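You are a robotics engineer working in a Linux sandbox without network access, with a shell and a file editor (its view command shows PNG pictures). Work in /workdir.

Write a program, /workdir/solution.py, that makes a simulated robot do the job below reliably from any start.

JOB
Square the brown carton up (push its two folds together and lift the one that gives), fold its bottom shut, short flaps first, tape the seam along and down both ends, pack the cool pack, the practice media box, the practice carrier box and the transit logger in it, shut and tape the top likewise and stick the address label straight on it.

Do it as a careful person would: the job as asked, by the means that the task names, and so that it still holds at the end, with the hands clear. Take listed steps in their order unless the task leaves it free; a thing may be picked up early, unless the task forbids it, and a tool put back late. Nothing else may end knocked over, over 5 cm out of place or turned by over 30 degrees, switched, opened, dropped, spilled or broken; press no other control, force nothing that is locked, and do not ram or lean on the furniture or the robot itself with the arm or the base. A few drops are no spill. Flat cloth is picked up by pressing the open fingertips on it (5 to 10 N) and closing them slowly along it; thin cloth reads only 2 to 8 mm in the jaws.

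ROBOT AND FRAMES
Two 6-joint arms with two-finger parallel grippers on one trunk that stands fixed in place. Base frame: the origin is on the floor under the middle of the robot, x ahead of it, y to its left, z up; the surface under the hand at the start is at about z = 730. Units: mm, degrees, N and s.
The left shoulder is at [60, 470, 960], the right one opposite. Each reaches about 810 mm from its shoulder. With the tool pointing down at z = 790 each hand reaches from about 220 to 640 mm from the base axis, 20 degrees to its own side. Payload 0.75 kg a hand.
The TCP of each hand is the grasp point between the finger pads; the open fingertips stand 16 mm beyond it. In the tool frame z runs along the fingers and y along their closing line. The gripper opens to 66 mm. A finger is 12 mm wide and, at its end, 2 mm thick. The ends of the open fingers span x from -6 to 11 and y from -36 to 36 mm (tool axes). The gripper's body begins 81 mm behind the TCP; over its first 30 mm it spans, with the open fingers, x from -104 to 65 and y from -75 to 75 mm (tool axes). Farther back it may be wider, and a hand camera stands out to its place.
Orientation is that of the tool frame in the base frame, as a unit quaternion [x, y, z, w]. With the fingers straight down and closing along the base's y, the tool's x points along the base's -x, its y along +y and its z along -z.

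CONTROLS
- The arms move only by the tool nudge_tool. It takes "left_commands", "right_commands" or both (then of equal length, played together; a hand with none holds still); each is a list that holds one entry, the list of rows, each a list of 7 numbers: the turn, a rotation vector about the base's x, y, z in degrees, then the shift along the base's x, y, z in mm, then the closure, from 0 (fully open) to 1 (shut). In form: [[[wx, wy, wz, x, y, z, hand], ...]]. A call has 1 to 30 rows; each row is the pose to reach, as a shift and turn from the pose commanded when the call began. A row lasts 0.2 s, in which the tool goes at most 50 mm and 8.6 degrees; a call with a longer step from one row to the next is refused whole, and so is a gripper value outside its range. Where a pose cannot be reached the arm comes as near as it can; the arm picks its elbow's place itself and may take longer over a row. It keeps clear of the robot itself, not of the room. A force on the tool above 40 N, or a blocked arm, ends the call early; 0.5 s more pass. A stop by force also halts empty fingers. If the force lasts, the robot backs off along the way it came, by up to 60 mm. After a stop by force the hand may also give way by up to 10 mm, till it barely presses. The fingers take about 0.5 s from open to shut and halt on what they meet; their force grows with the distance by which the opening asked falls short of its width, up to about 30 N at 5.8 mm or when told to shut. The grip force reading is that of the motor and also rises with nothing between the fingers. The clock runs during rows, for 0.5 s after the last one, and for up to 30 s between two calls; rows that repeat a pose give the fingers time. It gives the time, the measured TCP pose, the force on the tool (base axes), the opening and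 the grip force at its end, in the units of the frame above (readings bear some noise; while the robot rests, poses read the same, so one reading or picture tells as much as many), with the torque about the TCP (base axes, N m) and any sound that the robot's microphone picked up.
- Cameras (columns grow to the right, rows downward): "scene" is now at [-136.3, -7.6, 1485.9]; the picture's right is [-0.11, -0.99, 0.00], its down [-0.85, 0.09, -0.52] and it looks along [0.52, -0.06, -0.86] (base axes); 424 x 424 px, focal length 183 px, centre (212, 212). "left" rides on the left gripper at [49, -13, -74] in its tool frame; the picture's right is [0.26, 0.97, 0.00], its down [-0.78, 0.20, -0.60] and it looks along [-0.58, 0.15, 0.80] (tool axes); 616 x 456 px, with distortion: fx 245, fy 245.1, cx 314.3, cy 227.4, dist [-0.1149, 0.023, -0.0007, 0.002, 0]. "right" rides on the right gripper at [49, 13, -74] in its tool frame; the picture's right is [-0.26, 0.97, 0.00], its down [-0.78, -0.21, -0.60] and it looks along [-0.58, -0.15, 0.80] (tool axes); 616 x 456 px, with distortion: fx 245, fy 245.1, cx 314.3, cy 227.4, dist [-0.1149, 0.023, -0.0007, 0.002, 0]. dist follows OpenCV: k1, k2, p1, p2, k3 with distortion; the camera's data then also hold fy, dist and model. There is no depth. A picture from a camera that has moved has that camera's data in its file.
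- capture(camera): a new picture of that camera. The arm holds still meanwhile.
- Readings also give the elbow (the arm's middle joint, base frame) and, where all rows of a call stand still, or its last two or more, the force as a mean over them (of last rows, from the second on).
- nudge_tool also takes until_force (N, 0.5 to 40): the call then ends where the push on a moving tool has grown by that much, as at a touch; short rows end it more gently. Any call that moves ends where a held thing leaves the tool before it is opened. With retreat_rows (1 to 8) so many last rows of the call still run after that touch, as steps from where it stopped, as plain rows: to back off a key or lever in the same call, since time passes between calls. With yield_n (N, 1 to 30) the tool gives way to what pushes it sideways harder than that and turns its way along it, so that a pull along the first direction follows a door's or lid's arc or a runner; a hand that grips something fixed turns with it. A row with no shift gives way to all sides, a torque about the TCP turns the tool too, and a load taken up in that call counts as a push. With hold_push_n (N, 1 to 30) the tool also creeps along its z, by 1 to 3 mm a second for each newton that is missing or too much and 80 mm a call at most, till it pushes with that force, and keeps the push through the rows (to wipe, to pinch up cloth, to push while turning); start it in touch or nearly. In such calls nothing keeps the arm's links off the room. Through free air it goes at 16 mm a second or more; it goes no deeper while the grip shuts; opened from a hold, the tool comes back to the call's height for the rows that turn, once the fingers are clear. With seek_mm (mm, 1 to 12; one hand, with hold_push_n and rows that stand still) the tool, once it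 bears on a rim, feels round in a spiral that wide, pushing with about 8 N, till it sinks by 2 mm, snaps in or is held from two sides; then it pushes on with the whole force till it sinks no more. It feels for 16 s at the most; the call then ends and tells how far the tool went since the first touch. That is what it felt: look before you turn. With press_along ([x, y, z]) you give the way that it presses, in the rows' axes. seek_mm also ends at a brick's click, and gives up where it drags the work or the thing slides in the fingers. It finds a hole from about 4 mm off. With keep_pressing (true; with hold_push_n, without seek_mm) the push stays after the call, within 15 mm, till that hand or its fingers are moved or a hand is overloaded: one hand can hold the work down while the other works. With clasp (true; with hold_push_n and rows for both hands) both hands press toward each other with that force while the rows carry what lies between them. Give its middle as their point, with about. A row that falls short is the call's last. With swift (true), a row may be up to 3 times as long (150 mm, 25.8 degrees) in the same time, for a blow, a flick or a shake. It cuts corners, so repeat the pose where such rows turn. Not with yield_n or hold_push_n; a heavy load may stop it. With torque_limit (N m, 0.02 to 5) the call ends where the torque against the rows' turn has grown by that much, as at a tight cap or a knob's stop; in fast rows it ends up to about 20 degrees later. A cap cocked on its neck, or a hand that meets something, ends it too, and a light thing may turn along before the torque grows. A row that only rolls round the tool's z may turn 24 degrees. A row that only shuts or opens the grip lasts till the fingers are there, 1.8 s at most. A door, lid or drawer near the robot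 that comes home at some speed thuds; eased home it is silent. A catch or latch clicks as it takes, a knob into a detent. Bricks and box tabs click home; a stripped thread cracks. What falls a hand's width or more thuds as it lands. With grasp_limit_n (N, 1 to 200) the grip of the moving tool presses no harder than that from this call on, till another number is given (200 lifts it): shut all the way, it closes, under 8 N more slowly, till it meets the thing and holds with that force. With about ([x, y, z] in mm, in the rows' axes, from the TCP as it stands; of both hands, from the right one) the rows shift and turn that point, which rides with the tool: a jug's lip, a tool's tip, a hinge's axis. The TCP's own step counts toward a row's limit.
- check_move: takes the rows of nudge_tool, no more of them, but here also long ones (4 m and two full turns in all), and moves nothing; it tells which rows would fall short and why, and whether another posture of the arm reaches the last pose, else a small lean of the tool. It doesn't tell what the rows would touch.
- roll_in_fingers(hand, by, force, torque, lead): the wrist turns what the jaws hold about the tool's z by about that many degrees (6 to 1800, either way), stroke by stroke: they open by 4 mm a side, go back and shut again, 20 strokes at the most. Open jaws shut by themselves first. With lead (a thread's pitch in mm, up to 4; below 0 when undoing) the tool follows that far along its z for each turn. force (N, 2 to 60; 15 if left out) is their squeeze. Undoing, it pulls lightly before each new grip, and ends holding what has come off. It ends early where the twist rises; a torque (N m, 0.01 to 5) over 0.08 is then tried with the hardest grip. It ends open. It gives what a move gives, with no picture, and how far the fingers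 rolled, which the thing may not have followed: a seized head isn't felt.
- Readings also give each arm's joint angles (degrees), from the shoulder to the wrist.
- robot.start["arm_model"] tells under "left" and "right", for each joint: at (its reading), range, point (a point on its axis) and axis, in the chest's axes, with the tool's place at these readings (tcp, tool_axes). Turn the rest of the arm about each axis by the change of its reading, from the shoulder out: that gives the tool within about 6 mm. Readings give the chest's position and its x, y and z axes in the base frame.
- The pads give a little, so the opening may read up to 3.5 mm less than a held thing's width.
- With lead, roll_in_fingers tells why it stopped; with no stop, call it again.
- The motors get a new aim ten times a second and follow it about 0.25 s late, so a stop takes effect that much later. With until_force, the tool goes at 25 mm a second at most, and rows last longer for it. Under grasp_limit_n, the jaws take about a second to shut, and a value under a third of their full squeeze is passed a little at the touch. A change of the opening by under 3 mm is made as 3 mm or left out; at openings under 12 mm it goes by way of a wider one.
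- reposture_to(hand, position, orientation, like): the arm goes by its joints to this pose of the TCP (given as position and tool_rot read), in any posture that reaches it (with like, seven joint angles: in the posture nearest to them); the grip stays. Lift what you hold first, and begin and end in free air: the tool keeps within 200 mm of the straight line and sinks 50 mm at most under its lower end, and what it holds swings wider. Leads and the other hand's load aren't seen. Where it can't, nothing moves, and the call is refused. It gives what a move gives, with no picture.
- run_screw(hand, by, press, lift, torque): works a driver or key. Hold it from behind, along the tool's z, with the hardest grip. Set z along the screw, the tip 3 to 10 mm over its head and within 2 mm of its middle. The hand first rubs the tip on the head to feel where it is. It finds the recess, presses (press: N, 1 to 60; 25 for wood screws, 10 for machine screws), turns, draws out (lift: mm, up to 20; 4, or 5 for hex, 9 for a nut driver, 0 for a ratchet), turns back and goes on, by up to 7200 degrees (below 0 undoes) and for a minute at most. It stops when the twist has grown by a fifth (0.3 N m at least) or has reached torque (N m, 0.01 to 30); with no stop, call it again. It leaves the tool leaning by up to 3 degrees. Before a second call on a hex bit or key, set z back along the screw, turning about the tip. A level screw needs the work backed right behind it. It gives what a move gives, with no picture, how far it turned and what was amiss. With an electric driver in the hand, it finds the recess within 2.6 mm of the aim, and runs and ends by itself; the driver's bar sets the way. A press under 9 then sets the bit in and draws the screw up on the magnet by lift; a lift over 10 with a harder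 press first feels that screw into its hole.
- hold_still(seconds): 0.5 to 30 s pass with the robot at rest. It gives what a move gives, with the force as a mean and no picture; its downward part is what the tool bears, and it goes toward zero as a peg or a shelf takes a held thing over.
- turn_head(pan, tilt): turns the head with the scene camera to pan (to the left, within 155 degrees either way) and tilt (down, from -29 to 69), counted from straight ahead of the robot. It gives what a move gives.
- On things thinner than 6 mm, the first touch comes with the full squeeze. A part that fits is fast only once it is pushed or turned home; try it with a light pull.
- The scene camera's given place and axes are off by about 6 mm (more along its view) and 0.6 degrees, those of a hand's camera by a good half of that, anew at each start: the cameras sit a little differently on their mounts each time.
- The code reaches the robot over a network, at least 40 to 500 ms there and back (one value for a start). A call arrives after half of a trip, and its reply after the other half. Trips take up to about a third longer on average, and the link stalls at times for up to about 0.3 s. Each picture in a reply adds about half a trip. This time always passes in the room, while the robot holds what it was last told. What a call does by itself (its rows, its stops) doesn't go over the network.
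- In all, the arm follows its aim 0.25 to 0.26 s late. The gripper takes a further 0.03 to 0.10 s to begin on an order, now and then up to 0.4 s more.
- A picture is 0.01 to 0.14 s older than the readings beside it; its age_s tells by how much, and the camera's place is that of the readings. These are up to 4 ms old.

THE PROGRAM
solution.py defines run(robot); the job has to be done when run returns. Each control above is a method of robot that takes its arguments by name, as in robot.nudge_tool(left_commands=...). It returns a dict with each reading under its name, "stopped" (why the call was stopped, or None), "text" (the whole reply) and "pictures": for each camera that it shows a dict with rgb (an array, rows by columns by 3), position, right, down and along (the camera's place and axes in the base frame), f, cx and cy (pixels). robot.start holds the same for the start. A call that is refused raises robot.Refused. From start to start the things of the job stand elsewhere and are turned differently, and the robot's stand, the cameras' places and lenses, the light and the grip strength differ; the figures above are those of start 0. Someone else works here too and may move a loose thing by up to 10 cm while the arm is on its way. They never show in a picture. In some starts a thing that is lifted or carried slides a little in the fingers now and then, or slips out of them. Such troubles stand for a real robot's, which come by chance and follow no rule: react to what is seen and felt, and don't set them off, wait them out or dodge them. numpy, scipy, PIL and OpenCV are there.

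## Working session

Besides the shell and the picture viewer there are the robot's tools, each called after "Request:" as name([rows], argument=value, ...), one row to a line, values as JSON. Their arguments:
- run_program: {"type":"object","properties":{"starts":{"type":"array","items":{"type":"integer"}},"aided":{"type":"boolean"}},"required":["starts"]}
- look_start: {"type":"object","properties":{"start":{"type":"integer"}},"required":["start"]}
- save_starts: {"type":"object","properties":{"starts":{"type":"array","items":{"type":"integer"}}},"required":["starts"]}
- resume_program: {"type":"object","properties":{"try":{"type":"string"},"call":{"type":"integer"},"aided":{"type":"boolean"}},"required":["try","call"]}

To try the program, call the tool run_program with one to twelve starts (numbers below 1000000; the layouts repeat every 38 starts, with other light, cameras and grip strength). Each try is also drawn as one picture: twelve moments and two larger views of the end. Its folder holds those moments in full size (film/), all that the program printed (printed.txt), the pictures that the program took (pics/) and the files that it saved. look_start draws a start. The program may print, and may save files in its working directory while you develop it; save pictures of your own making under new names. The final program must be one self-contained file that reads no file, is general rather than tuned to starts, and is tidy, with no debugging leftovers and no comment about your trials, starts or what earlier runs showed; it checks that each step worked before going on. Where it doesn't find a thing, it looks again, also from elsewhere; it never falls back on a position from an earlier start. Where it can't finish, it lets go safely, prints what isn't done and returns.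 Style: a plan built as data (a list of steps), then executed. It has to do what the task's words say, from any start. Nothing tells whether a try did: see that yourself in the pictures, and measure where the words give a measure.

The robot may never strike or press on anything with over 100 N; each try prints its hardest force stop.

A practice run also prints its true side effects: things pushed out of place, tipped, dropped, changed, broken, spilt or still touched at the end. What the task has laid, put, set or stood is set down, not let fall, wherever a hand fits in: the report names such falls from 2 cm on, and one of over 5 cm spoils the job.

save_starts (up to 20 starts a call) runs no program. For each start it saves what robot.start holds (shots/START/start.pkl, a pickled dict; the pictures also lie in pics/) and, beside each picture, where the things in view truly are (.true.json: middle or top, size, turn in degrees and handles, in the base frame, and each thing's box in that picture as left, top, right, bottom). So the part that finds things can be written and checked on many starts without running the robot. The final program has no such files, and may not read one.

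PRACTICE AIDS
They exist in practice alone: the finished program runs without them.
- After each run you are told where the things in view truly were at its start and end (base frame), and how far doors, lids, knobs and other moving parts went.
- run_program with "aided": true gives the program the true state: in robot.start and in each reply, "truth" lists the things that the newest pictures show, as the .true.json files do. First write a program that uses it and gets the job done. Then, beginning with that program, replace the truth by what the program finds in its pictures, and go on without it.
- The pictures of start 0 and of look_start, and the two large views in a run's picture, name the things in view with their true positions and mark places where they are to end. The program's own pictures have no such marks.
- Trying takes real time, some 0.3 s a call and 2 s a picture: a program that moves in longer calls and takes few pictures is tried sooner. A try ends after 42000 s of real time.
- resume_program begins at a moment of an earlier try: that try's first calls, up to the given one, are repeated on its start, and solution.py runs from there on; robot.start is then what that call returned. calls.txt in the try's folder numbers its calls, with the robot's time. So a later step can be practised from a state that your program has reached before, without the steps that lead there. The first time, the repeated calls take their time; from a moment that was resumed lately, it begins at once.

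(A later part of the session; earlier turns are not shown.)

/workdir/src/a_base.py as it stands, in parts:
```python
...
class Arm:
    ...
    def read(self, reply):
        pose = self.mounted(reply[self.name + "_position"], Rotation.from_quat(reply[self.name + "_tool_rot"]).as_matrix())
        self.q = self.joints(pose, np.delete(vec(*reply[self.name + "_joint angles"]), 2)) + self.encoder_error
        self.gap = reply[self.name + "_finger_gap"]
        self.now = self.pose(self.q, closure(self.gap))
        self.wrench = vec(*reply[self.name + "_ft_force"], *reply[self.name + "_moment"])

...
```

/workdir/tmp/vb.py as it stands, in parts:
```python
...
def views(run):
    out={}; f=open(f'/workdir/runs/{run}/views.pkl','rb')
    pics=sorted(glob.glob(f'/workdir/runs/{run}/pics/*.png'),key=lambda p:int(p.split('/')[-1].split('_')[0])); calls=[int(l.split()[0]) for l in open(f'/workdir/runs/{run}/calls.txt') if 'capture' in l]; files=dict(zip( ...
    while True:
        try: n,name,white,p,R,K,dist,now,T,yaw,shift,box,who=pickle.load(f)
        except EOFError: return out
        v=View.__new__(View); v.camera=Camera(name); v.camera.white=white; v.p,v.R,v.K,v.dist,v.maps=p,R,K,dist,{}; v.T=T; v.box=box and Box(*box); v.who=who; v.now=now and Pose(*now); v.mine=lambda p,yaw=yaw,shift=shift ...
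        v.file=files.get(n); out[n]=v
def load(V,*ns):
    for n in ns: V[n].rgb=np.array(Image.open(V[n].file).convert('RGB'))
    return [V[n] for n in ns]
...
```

```bash
cd /workdir && ls runs/103_start16/pics | wc -l; grep -n "^33[0-9]\|^34[0-9]\|^35[0-9]" runs/103_start16/calls.txt | cut -c1-150 | head -30; cat tmp/vb.py | head -40; sed -n 1,83p dev/addon.py | cut -c1-260
```

```text
480
330:330 489.5 s capture
331:331 492.1 s nudge_tool
332:332 498.4 s nudge_tool
333:333 505.1 s nudge_tool
334:334 506.6 s nudge_tool
335:335 510.3 s nudge_tool
336:336 511.2 s nudge_tool
337:337 512.7 s nudge_tool
338:338 514.2 s nudge_tool
339:339 519.9 s nudge_tool
340:340 520.1 s capture
341:341 520.3 s capture
342:342 520.6 s capture
343:343 527.6 s nudge_tool
344:344 527.8 s capture
345:345 528.0 s capture
346:346 528.3 s capture
347:347 534.2 s nudge_tool
348:348 538.1 s nudge_tool
349:349 538.3 s capture
350:350 538.5 s capture
351:351 538.8 s capture
352:352 540.0 s nudge_tool
353:353 543.3 s nudge_tool
354:354 543.5 s capture
355:355 543.7 s capture
356:356 544.0 s capture
357:357 547.5 s nudge_tool
358:358 547.6 s capture
359:359 547.9 s capture
import glob,pickle,sys
from PIL import Image
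for f in sorted(glob.glob('/workdir/src/[a-z]_*.py')): exec(compile(open(f).read(),f,'exec'))
np.set_printoptions(precision=1,suppress=True,linewidth=200)
def I(v): return '['+' '.join('%d'%round(x) for x in np.ravel(v))+']'
def views(run):
    out={}; f=open(f'/workdir/runs/{run}/views.pkl','rb')
    pics=sorted(glob.glob(f'/workdir/runs/{run}/pics/*.png'),key=lambda p:int(p.split('/')[-1].split('_')[0])); calls=[int(l.split()[0]) for l in open(f'/workdir/runs/{run}/calls.txt') if 'capture' in l]; files=dict(zip(calls[::-1],pics[::-1]))
    while True:
        try: n,name,white,p,R,K,dist,now,T,yaw,shift,box,who=pickle.load(f)
        except EOFError: return out
        v=View.__new__(View); v.camera=Camera(name); v.camera.white=white; v.p,v.R,v.K,v.dist,v.maps=p,R,K,dist,{}; v.T=T; v.box=box and Box(*box); v.who=who; v.now=now and Pose(*now); v.mine=lambda p,yaw=yaw,shift=shift:np.asarray(p,float)@rot_z(yaw).T+shift
        v.file=files.get(n); out[n]=v
def load(V,*ns):
    for n in ns: V[n].rgb=np.array(Image.open(V[n].file).convert('RGB'))
    return [V[n] for n in ns]
def draw(vs,faces,out='/workdir/tmp/m.png',scale=1):
    ims=[]
    for v in vs:
        im=v.rgb.copy()
        for F,col in zip(faces,[(255,0,0),(0,255,0),(0,0,255)]):
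            for face in outline(F,8): cv2.polylines(im,[(v.project(face)*16).astype(np.int32)],True,col,1,cv2.LINE_AA,4)
        if v.camera.name!='scene': im=im[::-1,::-1]
        ims.append(np.pad(im,((0,456-len(im)),(0,0),(0,0))))
    Image.fromarray(cv2.resize(np.hstack(ims),None,fx=scale,fy=scale,interpolation=cv2.INTER_AREA)).save(out)


# ======== DEV ADD-ON
import pickle,time,sys,base64,zlib
np.set_printoptions(precision=1,suppress=True,linewidth=220,legacy='1.21')
def I(v): return '['+' '.join('%d'%round(x) for x in np.ravel(v))+']'
def log(*a):
    with open('log.txt','a') as f: print(*a,file=f)
def caller():
    f=sys._getframe(2)
    while f.f_code.co_name in('travel','approach','park','<lambda>','wrapped','move','settle','find','see_box','lay','<dictcomp>','<listcomp>'): f=f.f_back
    return f.f_code.co_name,f.f_lineno
def true_box(T):
    th=[180-t['now'] if 'back' in n else t['now'] for n,t in T.items() if n.endswith('wall')]; th=th[0] if th else 90
    c,s=cos_sin(th); M={'front':vec(0,75*c,-75*s-1.75),'back':vec(0,-75*c,75*s+1.75),'left':vec(0,110+1.75*s,1.75*c),'right':vec(0,-110-1.75*s,-1.75*c)}; A=[];B=[]
    for n,t in T.items():
        w=n.split()
        if n=='brown carton': A.append(M['front']); B.append(t['centre'])
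        elif w[-1]=='wall': A.append(M[w[2]]); B.append(t['centre'])
        elif w[-1]=='flap': A.append(M[w[2]]+X*(1 if w[3]=='top' else -1)*(50.75 if w[2] in('front','back') else 47)); B.append(t['pivot'])
    if len(A)<3: return '?'
    A=np.array(A);B=SPY.mine(np.array(B,float)); R=Rotation.align_vectors(B-B.mean(0),A-A.mean(0))[0].as_matrix(); O=B.mean(0)-R@A.mean(0)-Z*TABLE
    fl=' '.join(''.join(w[0] for w in n.split()[2:4])+'%d'%t['now'] for n,t in sorted(T.items(),key=lambda a:a[0].split()[::-1]) if 'flap' in n and abs(t['now'])>2.5)
    yaw=bearing(-R[0,1],R[1,1]); u=rot_z(-yaw)@R[:,0]
    return f"T{I((*O[:2],yaw,O[2]))} p{bearing(-u[2],u[0]):.0f} r{R[2,1]*57.3:.0f} s{th-90:.0f} {fl}"
def true_place(thing,T,raw=False):
    n={GUN:'blue tape gun',FLAT:'brown carton'}.get(thing,thing.name); t=T.get(n)
    if not t: return None
    p=vec(*(t['handles'][0] if thing is GUN else t['centre'])); yaw=t['yaw']+90*(thing in(LABEL,FLAT))
    return p if raw else vec(*SPY.mine(p)[:2],yaw+SPY.yaw,p[2]-TABLE,t['tilt'])
class Spy:
    def __init__(s,robot): s.r=robot; s.start=robot.start; s.Refused=robot.Refused; s.n=0; s.T={}; s.all={}; s.yaw=0; s.shift=ZERO; s.clock=0
    def mine(s,p): return p@rot_z(s.yaw).T+s.shift
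    def __getattr__(s,name):
        def call(**k):
            s.n+=1; o=getattr(s.r,name)(**k)
            if name=='capture': s.T.update({t['name']:t for t in o.get('truth',[])}); s.all.update(s.T)
            else: s.T={}; s.clock=o.get('clock',0)
            if o.get('stopped'): log('  STOP',s.n,o['stopped'][:400])
            for l in o['text'].splitlines():
                if 'short' in l: log('  SHORT',s.n,l[:10],l[50:170])
            return o
        return call
def note(rig,kind):
    fn,line=caller(); job=JOB; F=job.box.rim if job.box and not job.box.pitch and fn not in('pick','take_gun') else job.places.get(FLAT,ROOM) if fn in('buckle','slide_flat') else ROOM
    heard=rig.heard[HEARD[0]:] if len(rig.heard)>=HEARD[0] else rig.heard; HEARD[0]=len(rig.heard); n=SPY.n; extra=''
    if fn in WATCH and kind=='m':
        SPY.capture(camera='scene'); extra=true_box(SPY.T)
        for a,h in job.held.items():
            t=true_place(h[0],SPY.T); extra+=' held'+I(t) if t is not None else ''
            if h[0] is GUN and t is not None:
                t=SPY.T['blue tape gun']; o,c=(SPY.mine(vec(*p)) for p in (t['handles'][0],t['centre'])); G=a.now.R@GUN_HOLD.T; w=np.degrees(np.cross(unit((93,17.5,0)),unit((c-o)@G)))
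                extra='R'+I(job.box.lid.local(c+G@rotation(w)@vec(141,-50.5,0)))+'w'+I(w[1:])+' '+extra
    if GUNS and job.held.get(rig.right,[0])[0] is GUN and job.box: extra='roller'+I(GUNS[-1].roller())+' '+extra
    log(n,'%.0f'%SPY.clock,kind,f'{fn}:{line}',*[a.name[0]+I(F.local(a.now.tip))+'e'+I((a.now.tip-a.goal.tip)@F.R)+('g%.0f'%a.gap if a.gap<64 else '')+('F'+I(a.wrench[:3]) if norm(a.wrench[:3])>22 else '')+('b'+I(a.bias*10) if abs(a.bias[1:3]).max()>.6 else ''
def wrap(cls,name,after):
    f=getattr(cls,name)
    def wrapped(s,*a,**k):
        r=f(s,*a,**k); after(s,r,*a); return r
    setattr(cls,name,wrapped)
HEARD=[0]; GUNS=[]; JOB=SPY=None
wrap(Rig,'move',lambda s,r,*a:note(s,'m')); wrap(Rig,'travel',lambda s,r,*a:note(s,'t')); wrap(Rig,'settle',lambda s,r,*a:note(s,'s'))
wrap(Job,'find',lambda s,r,t,*a:log('  find',t.name,I(r[:3]),*['T'+I(p) for p in [true_place(t,SPY.T)] if p is not None]))
wrap(Box,'fitted',lambda s,r,*a:log('  box',I(r[0][:4]),'s%.0f'%r[0].shear,I(r[0][6:10]),'%.2f'%r[1],true_box(SPY.T)))
wrap(HeldGun,'__init__',lambda s,r,*a:GUNS.append(s))
def gun_truth(s,r,*a):
    t=SPY.T.get('blue tape gun'); out=''
    if t:
        o,c=(GUN_HOLD@s.arm.now.R.T@(SPY.mine(vec(*p))-s.arm.now.p) for p in (t['handles'][0],t['centre'])); w=np.degrees(np.cross(unit((93,17.5,0)),unit(c-o))); out='T'+I((*(o+rotation(w)@vec(46,0,0)),*w[1:]))
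    log('  gun',vec(*r),I(GUN_HOLD@s.in_tool(GUN_ROLLER,r)-GUN_ROLLER+GUN_GRIP),out)
wrap(HeldGun,'seen_slip',gun_truth)
_lab=see_label
def see_label(job):
    g=label_spot(job.box)
    try: r=_lab(job); log('  label',r); return r
    finally: t=true_place(LABEL,SPY.T); t is None or log('   true',I(g.local(vec(*t[:2],t[3]+TABLE))),'%.1f'%(t[2]-g.yaw),t[4])
_bare=bare_spots
def bare_spots(*a): r=_bare(*a); log('  bare',r); return r
def keep(rig,views,*a):
    with open('views.pkl','ab') as f:
        for k,v in enumerate(views): pickle.dump((SPY.n-len(views)+1+k,v.camera.name,v.camera.white,v.p,v.R,v.K,v.dist,v.camera.arm and tuple(v.camera.arm.now),dict(SPY.T),SPY.yaw,SPY.shift,JOB.box and tuple(JOB.box),caller()),f)
wrap(Rig,'look',keep)
THINGS={t.name:t for t in (*ITEMS,GUN,LABEL,FLAT)}
```

```bash
cd /workdir && cat src/f_job.py
```

```text
# ---------------------------------------------------------------- what is known, and keeping it up to date

LEAFLET_ZONE = Block(ROOM, (665, -420, 0), (999, 330, 275))
CALIBRATION_POSTURES = (((55, 10, 60, 5, 80, 45), (50, -10, 60, -20, 85, 95)),
                        ((50, -10, 125, -40, 45, -20), (60, -5, 140, -95, 70, 45)),
                        ((35, 5, 70, 0, 65, -10), (55, 0, 130, -65, 60, 60)),
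                        ((15, -20, 125, 45, 35, -10), (40, 15, 70, -20, 45, 55)),
                        ((-10, -20, 110, 70, 80, 15), (10, -15, 80, 0, 70, 25)),
                        ((-5, 5, 60, 55, 105, 20), (10, -25, 120, 55, 70, 20)))
LOOKOUTS = {"left": (((330, 380, 1080), (430, 280, 740)), ((400, 290, 1100), (470, 110, 740)), ((380, 520, 1060), (400, 450, 740))),
            "right": (((330, -470, 1080), (420, -440, 760)), ((400, -380, 1100), (450, -260, 740)), ((360, -620, 1060), (380, -580, 780)))}


class Job:
    """The robot, and where the things are."""

    def __init__(self, robot):
        self.rig = Rig(robot)
        self.places = {}
        self.box = None
        self.held = {}  # for each arm that holds something, how to put it down again
        self.moved_aside = set()
        self.attempt = 0
        self.taped = False  # whether tape holds the upper flaps shut
        self.heap = 0  # how much higher than planned things may lie in the carton
        self.flat_spot = self.folding_spot = self.table_edge = self.gun_home = self.gun = None

    def obstacles(self, but=None):
        blocks = [block for thing, place in self.places.items() if thing is not but for block in thing.blocks(place)]
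        return [LEAFLET_ZONE, *blocks] + ([self.box.block()] if self.box else [])

    def travel(self, station, **pace):
        self.rig.travel(station, self.obstacles(), **pace)

    def park(self, *arms, lookout=0):
        poses = {arm: camera_at(arm, *np.array(LOOKOUTS[arm.name][lookout]), Y * arm.side) for arm in arms}
        self.travel({arm: pose.gripping(SHUT if arm in self.held else OPEN) for arm, pose in poses.items()})

    def find(self, thing, *arms, retreat=()):
        """Look for a thing from where the hands are and, if need be, from elsewhere."""
        for lookout in (None, 1, 2, 0):
            if lookout == 1:
                self.rig.move(*retreat, speed=20)
            if lookout is not None:
                self.park(*arms, lookout=lookout)
            place = locate(thing, self.rig.look("scene", *arms), self.places.get(thing))
            if place:
                self.places[thing] = place
                return place
        raise Trouble(f"the {thing.name} is not to be seen")

    def see_box(self, **steps):
        box, agreement = self.box.fitted(self.rig.look("scene", *(arm for arm in self.rig.arms if arm not in self.held)), **steps)
        if agreement < 0.78:
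            raise Trouble("the carton does not stand as it should")
        self.box = box
        return box

    def approach(self, thing, *stations, within=2.0, **steps):
        """Go up to a thing (None is the opened carton) by way of stations, each a function of the thing's place.

        The thing is looked at from each station. If it has been moved, the hands go back and begin anew.
        """
        for _ in range(5):
            trail = []
            for station in stations:
                before = self.places[thing] if thing else self.box
                poses = station(before)
                if trail:
                    self.rig.move(poses, speed=20 if len(trail) == 1 else 10)
                else:
                    self.travel(poses)
                now = self.find(thing, *poses, retreat=trail[::-1]) if thing else self.see_box(**steps)
                there = all(norm(arm.goal.p - pose.p) < 20 for arm, pose in poses.items())
                if not there or Place(*now[:3]).distance(Place(*before[:3])) > (12 if trail else 25):
                    break
                if trail:
                    if any(arm.miss() > 12 for arm in poses):
                        raise Trouble("something is in the hands' way")
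                    self.rig.settle(*poses, within=within, tries=2)
                trail.append(poses)
            else:
                return now
            if there:
                self.rig.move(*trail[::-1], speed=20)
        raise Trouble("things keep moving")


def survey(job):
    rig = job.rig
    views = rig.look(*rig.arms)
    for postures in CALIBRATION_POSTURES:
        rig.travel({arm: arm.pose(vec(*q), OPEN) for arm, q in zip(rig.arms, postures)}, [])
        views += rig.look(*rig.arms)
    half_view = bearing(200, rig.robot.start["pictures"]["scene"]["f"])
    rig.read(rig.robot.turn_head(pan=-5, tilt=float(71 - half_view)))  # the lens resolves best near its edge
    job.park(*rig.arms)
    views += rig.look("scene", *rig.arms)
    if calibrate(list(rig.cameras.values()), views) > 0.6:
        raise Trouble("the cameras do not agree")
    for arm in rig.arms:
        arm.read(rig.reply)
        arm.start_afresh(OPEN)
    for view in views[-3:]:
        view.camera.white = table_colour(view)
    for thing, arm in [(FLAT, rig.left), (GUN, rig.right), (LABEL, rig.right), *((item, rig.left) for item in ITEMS)]:
        job.places[thing] = locate(thing, [view for view in views[-3:] if view.camera.arm in (arm, None)]) or job.find(thing, arm)
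    choose_spots(job)


def choose_spots(job):
    job.gun_home = job.places[GUN]
    roll = job.gun_home.world(GUN_HUB)
    job.flat_spot = Place(390, max(roll[1] + 363, -45), 0)
    job.folding_spot = Place(365, max(job.flat_spot.y - 25, -40), 3)
    job.table_edge = max(job.places[item].y + item.width / 2 for item in ITEMS) + 35


# ---------------------------------------------------------------- handling the things to pack

Grasp = namedtuple("Grasp", "turn lean offset")  # about the vertical, about the closing line, and along the item


def hand_on(item, place, grasp, roll=0.0):
    R = rot_y(roll) @ rot_x(-grasp.lean) @ rot_z(-90) @ DOWN
    point = (0, grasp.offset, min(max(item.height, 22), 32))
    return place._replace(yaw=place.yaw + grasp.turn).pose(point, R, grip=closure(item.width + 14))


def easiest(job, item, choices):
    """Of pairs of place and grasp, the one that leaves the left hand most room: that room, the pair, the hand's pose."""
    arm, blocks, rated = job.rig.left, job.obstacles(but=item), []
    for (place, grasp), roll in itertools.product(choices, (0, 12, -12)):
        pose = hand_on(item, place, grasp, roll)
        points = hand_points(pose.grip) @ pose.R.T + pose.p
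        reach = min(min(arm.margin(q), q[4] - 14) for q in (arm.joints(pose), arm.joints(pose.shifted(Z * 75)))) - 3
        room = min(8, reach, STAND_PLATE.gap(points) - 28, *(block.gap(points) + 3 for block in blocks))
        rated.append((room - 0.3 * abs(roll) - 0.05 * abs(grasp.lean) + 0.01 * reach, room, place, grasp, pose))
    return max(rated, key=lambda entry: entry[0])[1:]


def pick(job, item, grasps):
    """Take an item off the table with the left hand. Gives the grasp used."""
    rig, arm = job.rig, job.rig.left
    first = grasp = None

    def above(place):
        nonlocal first, grasp
        _, first, grasp, pose = easiest(job, item, [(place, choice) for choice in grasps])
        return {arm: pose.shifted(Z * 75)}

    def lower(by):
        return lambda place: {arm: easiest(job, item, [(place.aligned(first), grasp)])[3].shifted(Z * by)}

    place = job.approach(item, above, lower(32), lower(0))
    pose = arm.goal
    rig.move({arm: pose.gripping(SHUT)}, hold=4, grasp_limit_n=10)
    check_hold(arm, item)
    del job.places[item]
    job.held[arm] = item, place, pose
    arm.carried = (place.world(corners(*item.bulk[0])) - pose.p) @ pose.R
    arm.load = (1.0, ZERO)
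    rig.move({arm: arm.goal.shifted(Z * 75)}, speed=15)
    check_hold(arm, item)
    return grasp


def check_hold(arm, item):
    if not -6 < arm.gap - item.width < 4:
        raise Trouble(f"the {item.name} is not squarely in the fingers")


def set_down(job, arm, pose):
    """Lower what the hand holds from just above the pose, let go and rise."""
    rig = job.rig
    rig.move({arm: pose.shifted(Z * 14).gripping(SHUT)}, speed=14)
    rig.settle(arm, tries=2)
    rig.move({arm: pose.gripping(SHUT)}, speed=5)
    del job.held[arm]
    arm.load, arm.carried = NO_LOAD
    rig.move({arm: pose}, hold=2, grasp_limit_n=200)
    rig.move({arm: pose.shifted(Z * 75)}, speed=18)


def footprint(item, place):
    return place.world(skin(*item.bulk[0], pitch=25))


def move_aside(job, item, keep_clear):
    """Put an item on a free and handy part of the table."""
    others = job.obstacles(but=item)

    def room(place):
        points = footprint(item, place)
        gaps = [min(block.gap(points) for block in others) - 18, min(block.gap(points) for block in keep_clear),
                job.table_edge - points[:, 1].max(), points[:, 0].min() - 270]
        return min(*gaps, 20) + 0.1 * min(gaps[0], 40) - 0.01 * abs(place.x - 420)

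    spots = itertools.product(range(310, 571, 20), range(230, int(job.table_edge), 15), (0, 45, 90, 135))
    spots = sorted(itertools.starmap(Place, spots), key=room)[-4:]
    grasp = pick(job, item, [Grasp(turn, lean, 0) for turn in (90, -90) for lean in (0, 15, -15, 30, -30)])
    _, spot, _, pose = easiest(job, item, [(spot._replace(yaw=spot.yaw + turn), grasp) for spot in spots for turn in (0, 180)])
    job.travel({job.rig.left: pose.shifted(Z * 65).gripping(SHUT)}, speed=30)
    check_hold(job.rig.left, item)
    set_down(job, job.rig.left, pose)
    job.places[item] = spot
    job.moved_aside.add(item)


def working_room(job):
    """Where the carton and the left hand need to be."""
    y = job.flat_spot.y
    return [Block(ROOM, (0, -300, -50), (540, max(y + 175, 200), 300)), Block(ROOM, (0, -300, 28), (500, y + 310, 300)),
            Block(ROOM, (305, -300, 16), (420, job.folding_spot.y + 275, 300))]


def clear_room(job):
    keep_clear = working_room(job) + [Block(place, (-135, -258, -50), (135, 120, 99)) for place in sliding_way(job)[1:]]
    for item in sorted(ITEMS, key=lambda item: -item.height):
        depth = -min(block.gap(footprint(item, job.places[item])) for block in keep_clear)
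        if depth > (25 if item in job.moved_aside else 4):
            move_aside(job, item, keep_clear)


def pack(job, item, y, floor, lean, offset):
    """Put an item into the carton, y along it and floor above the table."""
    rig, arm = job.rig, job.rig.left
    grasps = [Grasp(turn, lean, offset) for turn in (90, -90)]
    if job.attempt and (job.box.holds(job.places[item], 22) or job.box.holds(job.find(item, arm))):
        del job.places[item]
        job.heap = 14
        return
    floor += job.heap
    if easiest(job, item, [(job.places[item], grasp) for grasp in grasps])[0] < 0:
        move_aside(job, item, working_room(job)[:1])
    pick(job, item, grasps)

    def inside(box, lift=0.0, tip=0.0):
        pose = hand_on(item, Place(*box.middle.world((0, y, 0))[:2], box.yaw, floor), Grasp(0, lean + tip, offset))
        return pose.shifted(Z * lift).gripping(SHUT) if lift else pose

    over = 222 - floor
    box = job.approach(None, lambda box: {arm: inside(box, over, 12)}, near=8, far=8)
    check_hold(arm, item)
    rig.move({arm: inside(box, over - 45, 4)}, speed=20)
    rig.settle(arm)
    rig.move({arm: inside(box, 60)}, speed=20)
    pose = inside(box)
    set_down(job, arm, pose)
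    rig.move({arm: inside(box, over - 45, 4).gripping(pose.grip)}, {arm: inside(box, over, 12).gripping(pose.grip)})
```

```bash
cd /workdir && cat > tmp/a1.py <<'E'
exec(open('/workdir/tmp/vb.py').read())
V=views('103_start16')
ns=[n for n in V if 355<n<370]
print([(n,V[n].camera.name) for n in ns])
for n in ns:
    t=V[n].T.get('blue tape gun')
    if t: print(n,t)
vs=load(V,359,362,368)
ims=[v.rgb[::-1,::-1] for v in vs]
Image.fromarray(np.hstack(ims)).save('/workdir/tmp/m.png')
E
python3 tmp/a1.py; sed -n 160,172p runs/103_start16/log.txt | cut -c1-200
```

```text
[(356, 'right'), (358, 'scene'), (359, 'right'), (361, 'scene'), (362, 'right'), (364, 'scene'), (365, 'right'), (367, 'scene'), (368, 'right')]
358 {'name': 'blue tape gun', 'centre': [284.0, -414.0, 797.0], 'size': [307.0, 125.0, 58.0], 'yaw': -23.0, 'tilt': 33, 'foot_top_z': [687.0, 906.0], 'handles': [[201.0, -397.0, 841.0]]}
359 {'name': 'blue tape gun', 'centre': [284.0, -414.0, 797.0], 'size': [307.0, 125.0, 58.0], 'yaw': -23.0, 'tilt': 33, 'foot_top_z': [687.0, 906.0], 'handles': [[201.0, -397.0, 841.0]]}
361 {'name': 'blue tape gun', 'centre': [284.0, -415.0, 797.0], 'size': [307.0, 125.0, 58.0], 'yaw': -23.0, 'tilt': 33, 'foot_top_z': [687.0, 906.0], 'handles': [[201.0, -398.0, 841.0]]}
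362 {'name': 'blue tape gun', 'centre': [284.0, -415.0, 797.0], 'size': [307.0, 125.0, 58.0], 'yaw': -23.0, 'tilt': 33, 'foot_top_z': [687.0, 906.0], 'handles': [[201.0, -398.0, 841.0]]}
367 {'name': 'blue tape gun', 'centre': [284.0, -415.0, 797.0], 'size': [307.0, 125.0, 58.0], 'yaw': -23.0, 'tilt': 33, 'foot_top_z': [687.0, 906.0], 'handles': [[201.0, -398.0, 841.0]]}
368 {'name': 'blue tape gun', 'centre': [284.0, -415.0, 797.0], 'size': [307.0, 125.0, 58.0], 'yaw': -23.0, 'tilt': 33, 'foot_top_z': [687.0, 906.0], 'handles': [[201.0, -398.0, 841.0]]}
  find tape gun [315 -471 10] T[312 -471 11 29 0]
235 354 m take_gun:1711 l[387 -50 182]e[-1 1 3] r[358 -463 47]e[-2 0 1]g38  
  find tape gun [315 -471 10] T[312 -471 11 29 0]
238 356 s take_gun:1711 l[387 -50 182]e[-1 1 3] r[362 -463 46]e[1 0 -1]g38b[0 6 -5 2 0 -2]  
239 357 m take_gun:1711 l[387 -50 182]e[-1 1 3] r[363 -465 6]e[2 -2 0]g38b[0 6 -5 2 0 -2]  
  find tape gun [317 -471 11] T[312 -471 11 29 0]
243 360 s take_gun:1711 l[387 -50 182]e[0 1 3] r[360 -461 6]e[-1 2 -1]g38  
244 361 m take_gun:1715 l[387 -50 182]e[0 1 3] r[359 -461 3]e[-2 2 2]g37F[-6 -1 27]  
245 363 m take_gun:1716 l[387 -50 182]e[0 0 3] r[361 -469 3]e[0 -7 2]g20F[-2 -6 23]  
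  gun [0.5 0.5] [0 2 -2] T[0 0 10 1 0]
248 373 m take_gun:1724 l[387 -50 182]e[0 1 4] r[180 -392 280]e[-1 5 1]g20  roller[-239 -239 -71] 
250 381 t take_gun:1725 l[387 -50 182]e[0 1 4] r[315 -482 530]e[0 1 1]g20  roller[-18 -308 319] 
252 389 t tape_seam:1797 l[-1 70 5]e[0 0 3] r[25 -191 260]e[0 1 2]g19  roller[1 -150 71] 
```

View /workdir/tmp/m.png

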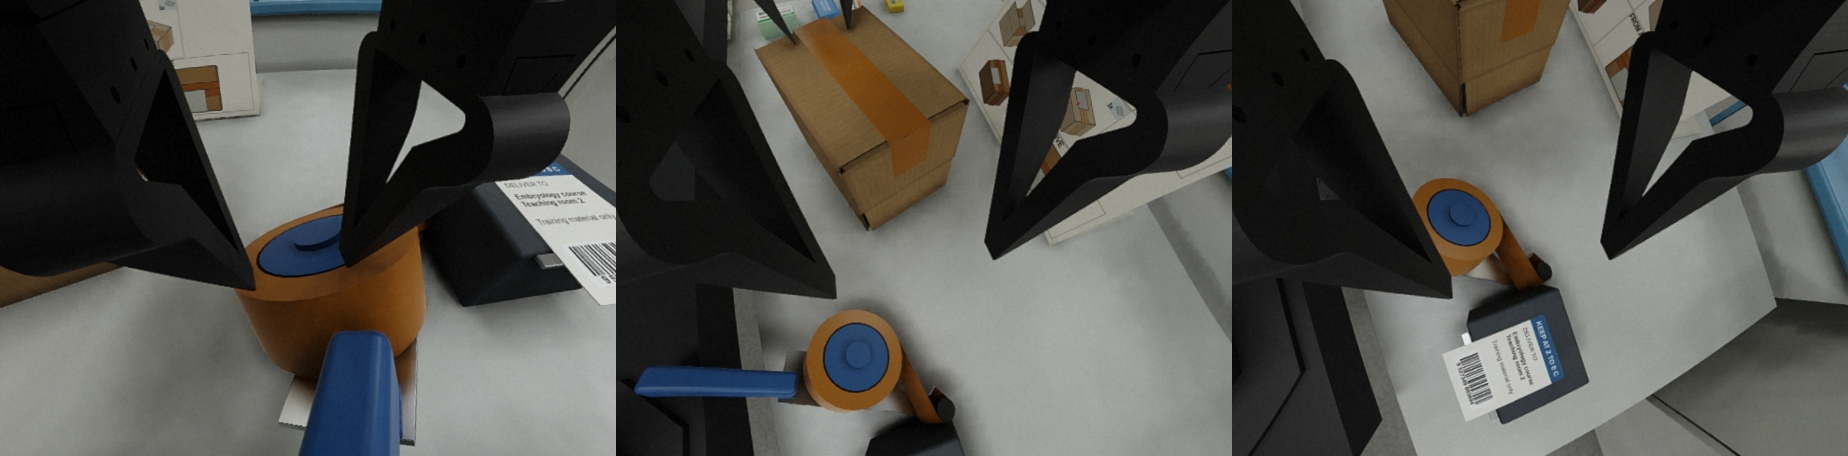

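```bash
cd /workdir; echo; for f in runs/0[6-9]*/log.txt runs/1*/log.txt; do grep -B1 -A2 "STOP.*left the tool" $f | awk -v f=$f 'BEGIN{p=""} /STOP/{print f, prev, $0} {prev=$1" "$2" "$3" "$4}' | cut -c1-120; done
```

```text
runs/096_start1/log.txt 40 66 m pick:1030   STOP 41 stopped in row 1 (left hand): the held thing left the tool; the comm
runs/096_start1/log.txt box [361 35 6   STOP 468 stopped in row 3 (left hand): the held thing left the tool; the command
runs/096_start4/log.txt gun [-2. 1.5] [1   STOP 235 stopped in row 7 (right hand): the held thing left the tool; the com
runs/096_start6/log.txt 493 712 m pick:1024   STOP 494 stopped in row 5 (left hand): the held thing left the tool; the c
runs/098_start15/log.txt 38 46 m pick:1037   STOP 39 stopped in row 5 (left hand): the held thing left the tool; the com
runs/100_start15/log.txt 70 92 m pick:1048   STOP 71 stopped in row 5 (left hand): the held thing left the tool; the com
runs/100_start15/log.txt 493 681 m pick:1054   STOP 494 stopped in row 4 (left hand): the held thing left the tool; the 
runs/101_start4/log.txt 56 76 m pick:1048   STOP 57 stopped in row 5 (left hand): the held thing left the tool; the comm
runs/101_start7/log.txt 82 122 m pick:1048   STOP 83 stopped in row 5 (left hand): the held thing left the tool; the com
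runs/101_start9/log.txt 40 62 m pick:1048   STOP 41 stopped in row 5 (left hand): the held thing left the tool; the comm
runs/102_start9/log.txt 39 61 m pick:1050   STOP 40 stopped in row 5 (left hand): the held thing left the tool; the comm
runs/103_start14/log.txt 57 81 m pick:1056   STOP 58 stopped in row 5 (left hand): the held thing left the tool; the com
runs/103_start16/log.txt 334 507 t put_back:1736   STOP 335 stopped in row 14 (right hand): the held thing left the tool
```

```bash
cd /workdir && cat src/d_rig.py; grep -n "GUN" src/e_see.py; sed -n '/^def locate/,/^[a-zA-Z]/p' src/e_see.py | head -60
```

```text
# ---------------------------------------------------------------- the robot

ROOM = Place(0, 0, 0)
TABLE_TOP = Block(ROOM, (0, -999, -99), (999, 999, 0))
STAND_PLATE = Block(ROOM, (-999, -595, 30), (180, 595, 103))


class Rig:
    """Moves the arms and takes pictures. A station is a dict that gives a Pose for each arm that is to move."""

    def __init__(self, robot):
        self.robot = robot
        self.left, self.right = self.arms = Arm("left"), Arm("right")
        self.cameras = {arm: Camera(arm.name, arm) for arm in self.arms}
        self.cameras["scene"] = Camera("scene")
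        self.heard = ""
        self.reply = None
        self.read(robot.start)
        for arm in self.arms:
            arm.find_aim()
            arm.start_afresh(OPEN)

    def read(self, reply):
        self.reply = reply
        self.heard += "".join(f" {value}" for key, value in reply.items() if "sound" in key or "heard" in key)
        for arm in self.arms:
            arm.read(reply)

    def look(self, *cameras):
        cameras = [self.cameras[key] for key in cameras]
        return [View(camera, self.robot.capture(camera=camera.name)["pictures"][camera.name]) for camera in cameras]

    def play(self, track, **options):
        """Send a track (for each row, each arm's aim and closure) to the robot."""
        while track:
            origin = {arm: arm.pose(arm.aim) for arm in track[0]}
            last, rows, sent = dict(origin), {arm: [] for arm in origin}, []
            while track and len(sent) < 30:
                poses = {arm: arm.pose(*order) for arm, order in track[0].items()}
                if any(norm(pose.p - last[arm].p) > 49 or norm(turn_of(pose.R @ last[arm].R.T)) > 8.4
                       for arm, pose in poses.items()):
                    track.insert(0, {arm: ((arm.aim + aim) / 2, grip) for arm, (aim, grip) in track[0].items()})
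                    continue
                for arm, pose in poses.items():
                    row = (*turn_of(pose.R @ origin[arm].R.T), *(pose.p - origin[arm].p), pose.grip)
                    rows[arm].append([float(value) for value in row])
                    arm.aim = track[0][arm][0]
                last = poses
                sent.append(track.pop(0))
            self.read(self.robot.nudge_tool(**{arm.name + "_commands": [rows[arm]] for arm in rows}, **options))
            stopped = self.reply["stopped"] or ""
            if stopped or "short by" in self.reply["text"]:
                for arm in self.arms:
                    arm.find_aim()
                losers = [arm for arm in self.arms if len(arm.carried) and f"{arm.name} hand): the held thing left" in stopped]
                for arm in losers:
                    arm.load, arm.carried = NO_LOAD
                if "the held thing left" in stopped and not losers:
                    done = np.argmin([sum(norm(aim - arm.aim) for arm, (aim, _) in row.items()) for row in sent])
                    track = sent[done:] + track
                    continue
                if stopped or track or max(norm(arm.pose(arm.aim).p - last[arm].p) for arm in rows) > 15:
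                    for arm in self.arms:
                        arm.start_afresh(arm.goal.grip)
                    kind = Overload if "force" in stopped and not losers else Trouble
                    raise kind(stopped.split(";")[0].split(" (the")[0] or "a pose was out of reach")

    def move(self, *stations, speed=30.0, turn=6.0, hold=0, **options):
        """Go through the stations on straight lines, at speed mm and turn degrees a row at the most."""
        arms = [arm for arm in self.arms if any(arm in station for station in stations)]
        track = []
        for station in stations:
            legs = {arm: (arm.goal, station.get(arm, arm.goal)) for arm in arms}
            turns = {arm: turn_of(b.R @ a.R.T) for arm, (a, b) in legs.items()}
            rows = max(max(norm(b.p - a.p + 1.2 * (b.force - a.force)) / speed, norm(turns[arm]) / turn)
                       for arm, (a, b) in legs.items())
            for share in np.linspace(0, 1, int(rows + 0.999) + 1 + (rows < 0.001))[1:]:
                track.append({})
                for arm, (a, b) in legs.items():
                    pose = Pose(a.p + (b.p - a.p) * share, rotation(turns[arm] * share) @ a.R,
                                a.grip if b.grip is None else b.grip, a.force + (b.force - a.force) * share,
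                                b.lever if b.force.any() else a.lever)
                    track[-1][arm] = arm.command(arm.joints(pose, arm.goal_q), pose)
        self.play(track + track[-1:] * hold, **options)

    def settle(self, *arms, within=2.0, tries=3):
        """Take up what the soft joints have left of the last move. For hands in free air only."""
        for _ in range(tries):
            row = {}
            for arm in arms:
                if arm.miss() > within:
                    miss = np.clip(arm.goal_q - arm.q, -2, 2)
                    miss *= abs(miss) > 0.07
                    arm.bias = np.clip(arm.bias + miss, -2, 2)
                    arm.slack = np.where(miss * arm.slack < 0, 0.6 * np.sign(miss), arm.slack)
                    row[arm] = arm.command(arm.goal_q, arm.goal)
            if not row:
                return
            self.play([row])

    def bear_down(self, arm):
        """Press harder till the hand is as low as it should be. Gives what it still lacks."""
        for _ in range(3):
            lack = arm.now.p[2] - arm.goal.p[2]
            if lack > 3.5:
                self.move({arm: arm.goal._replace(force=arm.goal.force - Z * min(0.5 * lack, 2.5))})
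        return arm.now.p[2] - arm.goal.p[2]

    def route(self, arm, end, obstacles):
        """A way through joint space to end that keeps the hand off the obstacles and off the other hand."""
        other = self.arms[arm is self.left]
        other_hand = other.surface(other.goal)[::5]

        def clearance(q):
            points = arm.surface(arm.pose(q))
            between = np.linalg.norm(points[::5, None] - other_hand, axis=2).min() - 45
            gaps = between, STAND_PLATE.gap(points) - 25, *(block.gap(points) for block in [TABLE_TOP, *obstacles])
            return np.minimum(gaps, 30)

        def raised(q, by):
            return q - vec(0, by, 0, 0, 0, 0)

        def worst(way):
            return min((clearance(q) - enough).min()
                       for a, b in zip(way, way[1:]) for q in np.linspace(a, b, int(abs(a - b).max() / 7) + 3))

        start = arm.goal_q
        enough = np.minimum(clearance(start), clearance(end)) - 3
        rated = []
        for first, last in ((0, 0), (0, 12), (12, 0), (12, 12), (0, 25), (25, 0), (25, 25), (40, 40)):
            way = [start, raised(start, first), raised(end, last), end]
            rated.append((worst(way), way))
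            if rated[-1][0] >= 0:
                break
        return max(rated, key=lambda entry: entry[0])[1]

    def travel(self, station, obstacles, speed=42.0, turn=7.5):
        """Go to a station through joint space, round the obstacles."""
        ways = {}
        for arm, pose in station.items():
            way = self.route(arm, arm.joints(pose), obstacles)
            way = np.vstack([np.linspace(a, b, 25) for a, b in zip(way, way[1:])])
            poses = [arm.pose(q) for q in way]
            steps = [max(norm(a.p - b.p) / speed, norm(turn_of(a.R @ b.R.T)) / turn, abs(change).max() / 10, 1e-6)
                     for a, b, change in zip(poses, poses[1:], np.diff(way, axis=0))]
            ways[arm] = way, np.cumsum([0, *steps])
            arm.bias = arm.bias * 0.5
        rows = int(max(marks[-1] for _, marks in ways.values())) + 2
        pace = np.cumsum([min(1, 0.35 * min(row + 1, rows + 1 - row)) for row in range(rows + 1)])
        track = [{} for _ in pace]
        for arm, (way, marks) in ways.items():
            grip = arm.goal.grip if station[arm].grip is None else station[arm].grip
            for row, share in zip(track, pace / pace[-1]):
                q = vec(*(np.interp(share * marks[-1], marks, joint) for joint in way.T))
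                row[arm] = arm.command(q, arm.pose(q, grip))
        self.play(track)
        for arm in station:
            arm.refine_aim()
246:GUN_HUB = 126, 26.5, 55
247:GUN = Thing("tape gun", [Part("shiny blue", 1, disc(*GUN_HUB, 36)), Part("blue", 1, cuboid(-59, 64, -9, 9, 16, 43))],
def locate(thing, views, last=None):
    """The place of a thing that lies on the table, or None. Where it was last seen has the benefit of the doubt."""
    def rated(guess, pull=0.0, credit=1.0):
        (x, y, yaw), agreement = fit(thing.model, guess, (5, 5, 5), views, pull, size=170)
        if last and np.hypot(x - last.x, y - last.y) > 150:
            credit = 0.8
        return credit * agreement * in_reach(x) * (thing in ITEMS or abs(yaw) < 75), Place(x, y, yaw)

    fits = [rated(guess) for guess in search(thing, views)] + ([rated(last[:3], 12, 1.15)] if last else [])
    if thing in ITEMS:
        lookalikes = (90, 0), (180, 0), (180, 0.75 * thing.width)  # across, the other way round, and that about its stripe
        fits += [rated((*place.world(Y * aside)[:2], place.yaw + turn))
                 for place in filter(None, (max(fits)[1], last)) for turn, aside in lookalikes]
    agreement, place = max(fits)
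    return place if agreement > thing.likeness else None


# ---------------------------------------------------------------- what the things look like

def rectangle(x0, x1, y0, y1, z):
```

```bash
cd /workdir && sed -n 1,262p src/e_see.py | sed '/^def locate/,/^# ----/d'
```

```text
# ---------------------------------------------------------------- finding things in pictures

TINTS = {"brown": (4, 0.085), "pale orange": (4, 0.085), "orange": (0, 0.16), "yellow": (27, 0.14), "pale green": (110, 0.04),
         "green": (110, 0.13), "blue": (-179, 0.14), "shiny blue": (-179, 0.08)}  # hue, and the saturation from which it counts
BURNT = 246
# A part's faces show its cue, but for so many last ones, the holes. Print or blur may hide all but the share that is due.
Part = namedtuple("Part", "cue weight faces holes due", defaults=(0, 1.0))


def channels(view):
    """Red, green and blue relative to the table. Where brown or blue is burnt out, its likely colour is restored."""
    rgb = cv2.GaussianBlur(view.rgb.astype(np.float32), (0, 0), 0.6)
    (r, g, b), (burnt_r, burnt_g, burnt_b) = np.moveaxis(rgb / view.camera.white, 2, 0), np.moveaxis(rgb > BURNT, 2, 0)
    brown = burnt_r & (0.4 * g < b) & (b < 0.82 * g)
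    g = np.where(brown & burnt_g, np.maximum(g, 1.5 * b), g)
    r = np.where(brown, np.maximum(r, 1.25 * g), r)
    b = np.where(burnt_b & (r < 0.7 * g), np.maximum(b, 1.45 * g), b)
    return np.float32([r, g, b])


def colours(view):
    """Hue, saturation and relative brightness of each pixel."""
    if "colours" not in view.maps:
        r, g, b = channels(view)
        u, v, level = r - b, (2 * g - r - b) / 3 ** 0.5, np.maximum(np.maximum(r, g), b)
        light = float(np.percentile(level[::4, ::4], 88) * (1 + 0.6 * (view.rgb[::4, ::4] > BURNT).mean()))
        view.maps["colours"] = bearing(v, u), np.hypot(u, v) / (r + g + b + 0.02), level / light
    return view.maps["colours"]


def evidence(view, cue):
    """For each pixel: 1 where it shows the cue, -1 where it doesn't, 0 where it is too dark to tell."""
    if cue not in view.maps:
        hue, saturation, level = colours(view)
        lit, burnt = np.clip((level - 0.38) / 0.15, 0, 1), view.rgb > BURNT
        if cue == "light":
            shown = np.clip((level - 0.65) / 0.25, -1, 1)
        elif cue == "print":
            detail = cv2.morphologyEx(level, cv2.MORPH_BLACKHAT, np.ones((7, 7)))
            shown = np.clip(cv2.blur(detail, (7, 7)) / 0.04 - 1, np.where(burnt[..., 2], -0.1, -0.6), 1) * lit
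        else:
            centre, half = TINTS[cue]
            if "orange" in cue:
                hue = np.where(burnt[..., 0], hue - np.clip(hue, 0, 30), hue)
            if "pale" in cue:
                lit = lit * ~burnt[..., 1]
            kin = np.clip((24 - abs((hue - centre + 180) % 360 - 180)) / 10, 0, 1)
            shown = np.clip((saturation * kin - half) / min(half, 0.14), -1, 1)
            shown = shown * np.where(shown > 0, np.clip((level - 0.1) / 0.1, 0, 1), lit)
        doubtful = "orange" in cue and view.camera.white.max() > BURNT
        view.maps[cue] = np.float32(shown * (0.3 if doubtful else 1))
    return view.maps[cue]


def sample(values, view, points):
    """A picture's values where the view shows a grid of points."""
    pixels = view.project(points.reshape(-1, 3)).reshape(len(points), -1, 2)
    return cv2.remap(values, pixels.astype(np.float32), None, cv2.INTER_LINEAR)


def table_colour(view):
    """The colour of white: the table's or, if that is burnt out, that of the greys in the picture."""
    pixels = view.project(skin((280, -560, TABLE), (620, 420, TABLE), 10)).round().astype(int)
    pixels = pixels[((pixels >= 0) & (pixels < view.rgb.shape[1::-1])).all(1)]
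    samples = view.rgb[pixels[:, 1], pixels[:, 0]].astype(float)
    white = np.median(samples[samples.min(1) >= np.percentile(samples.min(1), 70)], axis=0)
    if white.max() < BURNT:
        return white
    greys = view.rgb[(view.rgb.max(2) < BURNT) & (view.rgb.min(2) > 30)].astype(float)
    return 300 * np.median(greys / greys.mean(1, keepdims=True), axis=0)


def outline(faces, pieces=4):
    """The faces with more points along their sides, so that they can bend with the lens."""
    shares = np.arange(pieces)[:, None] / pieces
    return (faces[:, :, None] * (1 - shares) + np.roll(faces, -1, 1)[:, :, None] * shares).reshape(len(faces), -1, 3)


class Window:
    """The evidence for a part in the region of one view where it may be."""

    def __init__(self, view, part, slack, size):
        self.view = view
        self.signs = [1] * (len(part.faces) - part.holes) + [-1] * part.holes
        points = part.faces.reshape(-1, 3)
        distance = np.linalg.norm(points - view.p, axis=1).mean()
        pixels = view.project((points[:, None] + corners((-slack, -slack, 0), (slack, slack, slack))).reshape(-1, 3))
        shape = view.rgb.shape[1::-1]
        self.low, high = (np.clip(edge, 0, shape).astype(int) for edge in (pixels.min(0), pixels.max(0) + 1))
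        self.usable = (high - self.low).min() > 6 and (points.mean(0) - view.p) @ view.R[:, 2] > 20
        if self.usable:
            region = evidence(view, part.cue)[self.low[1]:high[1], self.low[0]:high[0]]
            extent = np.maximum((high - self.low) * size // (high - self.low).max(), 2)
            self.evidence, self.zoom = cv2.resize(region, tuple(extent.tolist())), extent / (high - self.low)
            self.weight = part.weight * min(distance / view.K[0, 0], 1.6) ** 2 / self.zoom.prod()

    def cover(self, faces):
        pixels = (self.view.project(faces.reshape(-1, 3)) + 0.5 - self.low) * self.zoom - 0.5
        mask = np.zeros(self.evidence.shape, np.float32)
        for polygon, sign in zip((np.clip(pixels, -3000, 3000) * 16).astype(np.int32).reshape(len(faces), -1, 2), self.signs):
            cv2.fillPoly(mask, [polygon], sign, shift=4)
        return mask

    def score(self, faces):
        return self.weight * cv2.sumElems(self.cover(faces) * self.evidence)[0]


def fit(model, guess, steps, views, pull=0.0, size=260):
    """The parameters with which the model's parts cover their cues best, and the share of the worst one that agrees.

    The search starts with the given steps; pull is what a step away from the guess costs, in square mm.
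    """
    guess, steps = vec(*guess), vec(*steps)
    windows = [[window for window in (Window(view, part, 15 + 3 * steps[0], size) for view in views) if window.usable]
               for part in model(*guess)]

    def score(values):
        outlines = [outline(part.faces) for part in model(*values)]
        return (sum(window.score(faces) for faces, group in zip(outlines, windows) for window in group)
                - pull * abs((values - guess) / np.maximum(steps, 1e-9)).sum())

    best, top = guess, score(guess)
    for scale in (1, 0.5, 0.25, 0.12, 0.06):
        for _ in range(8):
            before = best
            for step in np.diag(steps * scale)[steps > 0]:
                for trial in (best + step, best - step):
                    value = score(trial)
                    if value > top:
                        best, top = trial, value
                        break
            if best is before:
                break
            value = score(2 * best - before)
            if value > top:
                best, top = 2 * best - before, value
    shares = []
    for part, group in zip(model(*best), windows):
        for sign in (1, -1)[:1 + bool(part.holes)]:
            votes = [sign * window.weight * window.evidence[window.cover(outline(part.faces)) == sign] for window in group]
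            shares.append(sum(vote.clip(0).sum() for vote in votes) / (part.due * sum(abs(vote).sum() for vote in votes) + 40))
    return best, min(shares)


def in_reach(x):
    return (210 < x) & (x < 675)


def search(thing, views):
    """The few places on the table where a thing's outline, seen from above, matches the views best."""
    cell = 4.0
    xs, ys = np.arange(140, 720, cell), np.arange(*thing.y_range, cell)
    grid = np.stack(np.meshgrid(xs, ys), -1).reshape(-1, 2)
    scores = np.ones((len(thing.yaws), 1)) * in_reach(grid[:, 0])
    for part in thing.parts:
        points = np.column_stack([grid, np.full(len(grid), TABLE + part.faces[..., 2].max())])
        plan = sum(sample(evidence(view, part.cue), view, points.reshape(len(ys), -1, 3)).clip(0) for view in views)
        half = int(np.linalg.norm(part.faces[..., :2], axis=2).max() / cell) + 1.5
        for score, yaw in zip(scores, thing.yaws):
            stamp = np.zeros((int(8 * half),) * 2, np.float32)
            for left, face in zip(range(len(part.faces), 0, -1), part.faces @ rot_z(yaw).T):
                cv2.fillPoly(stamp, [((face[:, :2] / cell + half) * 4).astype(np.int32)], 1 if left > part.holes else -1)
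            stamp = cv2.resize(stamp, None, fx=0.25, fy=0.25, interpolation=cv2.INTER_AREA)
            match = cv2.filter2D(plan, -1, stamp / stamp.clip(0).sum(), borderType=cv2.BORDER_CONSTANT).ravel()
            score *= (0.1 + match.clip(0)) ** (1 / len(thing.parts))
    enough = 0.6 * scores.max()
    for _ in range(5):
        turn, spot = np.unravel_index(scores.argmax(), scores.shape)
        if scores[turn, spot] >= enough:
            yield (*grid[spot], thing.yaws[turn])
        alike = cos_sin(np.subtract(thing.yaws, thing.yaws[turn]))[0] > 0
        scores[np.ix_(alike, np.linalg.norm(grid - grid[spot], axis=1) < 60)] = -np.inf



def rectangle(x0, x1, y0, y1, z):
    return np.array([[(x0, y0, z), (x1, y0, z), (x1, y1, z), (x0, y1, z)]], float)


def cuboid(x0, x1, y0, y1, z0, z1):
    low, high = rectangle(x0, x1, y0, y1, z0)[0], rectangle(x0, x1, y0, y1, z1)[0]
    return np.array([high, *([low[k - 1], low[k], high[k], high[k - 1]] for k in range(4))])


def disc(x, y, z, radius):
    c, s = cos_sin(np.arange(0, 360, 22.5))
    return np.column_stack([x + radius * c, y + radius * s, np.full(len(c), z)])[None]


class Thing:
    """A rigid thing on the table: its looks, its bulk (pairs of corners), and where and how turned to seek it."""

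    likeness = 0.62

    def __init__(self, name, parts, bulk, y_range, yaws):
        self.name, self.parts, self.bulk, self.y_range, self.yaws = name, parts, bulk, y_range, yaws

    def model(self, *place):
        return [part._replace(faces=Place(*place).world(part.faces)) for part in self.parts]

    def blocks(self, place):
        return [Block(place, low, high) for low, high in self.bulk]


class Item(Thing):
    """A thing to pack: a block of one tint, or with a printed white top that has a stripe along one side."""

    likeness = 0.36

    def __init__(self, name, length, width, height, tint, stripe=None):
        self.length, self.width, self.height = length, width, height
        x, y = length / 2, width / 2
        parts = [Part(tint, 1, cuboid(1 - x, x - 1, 1 - y, y - 1, 0, height - 1))]
        if stripe:
            parts = [Part(stripe, 0.7, rectangle(2 - x, x - 2, 0.54 * y, y - 2, height), due=0.45),
                     Part(tint, 0.5, np.vstack([parts[0].faces[::2], rectangle(2 - x, x - 2, 2 - y, 0.54 * y, height)]), 1),
                     Part("print", 0.3, rectangle(-0.7 * x, 0.7 * x, -0.6 * y, 0.3 * y, height))]
        super().__init__(name, parts, [((-x, -y, 0), (x, y, height))], (-60, 680), range(0, 360 if stripe else 180, 12))


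COOL_PACK = Item("cool pack", 100, 54, 24, "blue")
MEDIA_BOX = Item("practice media box", 90, 54, 38, "pale green", "green")
CARRIER_BOX = Item("practice carrier box", 100, 40, 26, "pale orange", "orange")
LOGGER = Item("transit logger", 68, 40, 18, "yellow")
ITEMS = COOL_PACK, MEDIA_BOX, CARRIER_BOX, LOGGER
GUN_HUB = 126, 26.5, 55
GUN = Thing("tape gun", [Part("shiny blue", 1, disc(*GUN_HUB, 36)), Part("blue", 1, cuboid(-59, 64, -9, 9, 16, 43))],
            [((-62, -11, 0), (70, 11, 45)), ((70, -28, 0), (178, 80, 58)), ((178, -48, 0), (244, 25, 56))],
            (-720, -100), range(-56, 57, 8))
LABEL = Thing("address label",
              [Part("blue", 2, rectangle(41, 57, -38, 38, 76), due=0.7), Part("print", 0.5, rectangle(-48, -30, -24, 24, 76), due=0.7),
               Part("light", 0.5, np.vstack([rectangle(-25, 41, -38, 38, 76), rectangle(-25, 82, 38, 58, 76),
                                             rectangle(-25, 82, -58, -38, 76), rectangle(60, 82, -38, 38, 76)]), 3)],
              [((-34, -60, 0), (85, 60, 75))], (-860, -300), range(-60, 61, 10))
FLAT = Thing("flat carton", [Part("brown", 1, np.vstack([cuboid(-124, 124, -257, -38, 3, 11), cuboid(-122, 122, -38, 108, 2, 7)]))],
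             [((-125, -258, 0), (125, 110, 13))], (-520, 420), range(-60, 61, 6))

HALF_WIDTH, HALF_LENGTH, HALF_HEIGHT, FLAP = 78.5, 113.5, 50.75, 74.0
FLAPS = "near", "far", "left", "right"
ON_FLAPS, ON_BOTTOM = 126.0, 52.5  # height of the carton's middle
```

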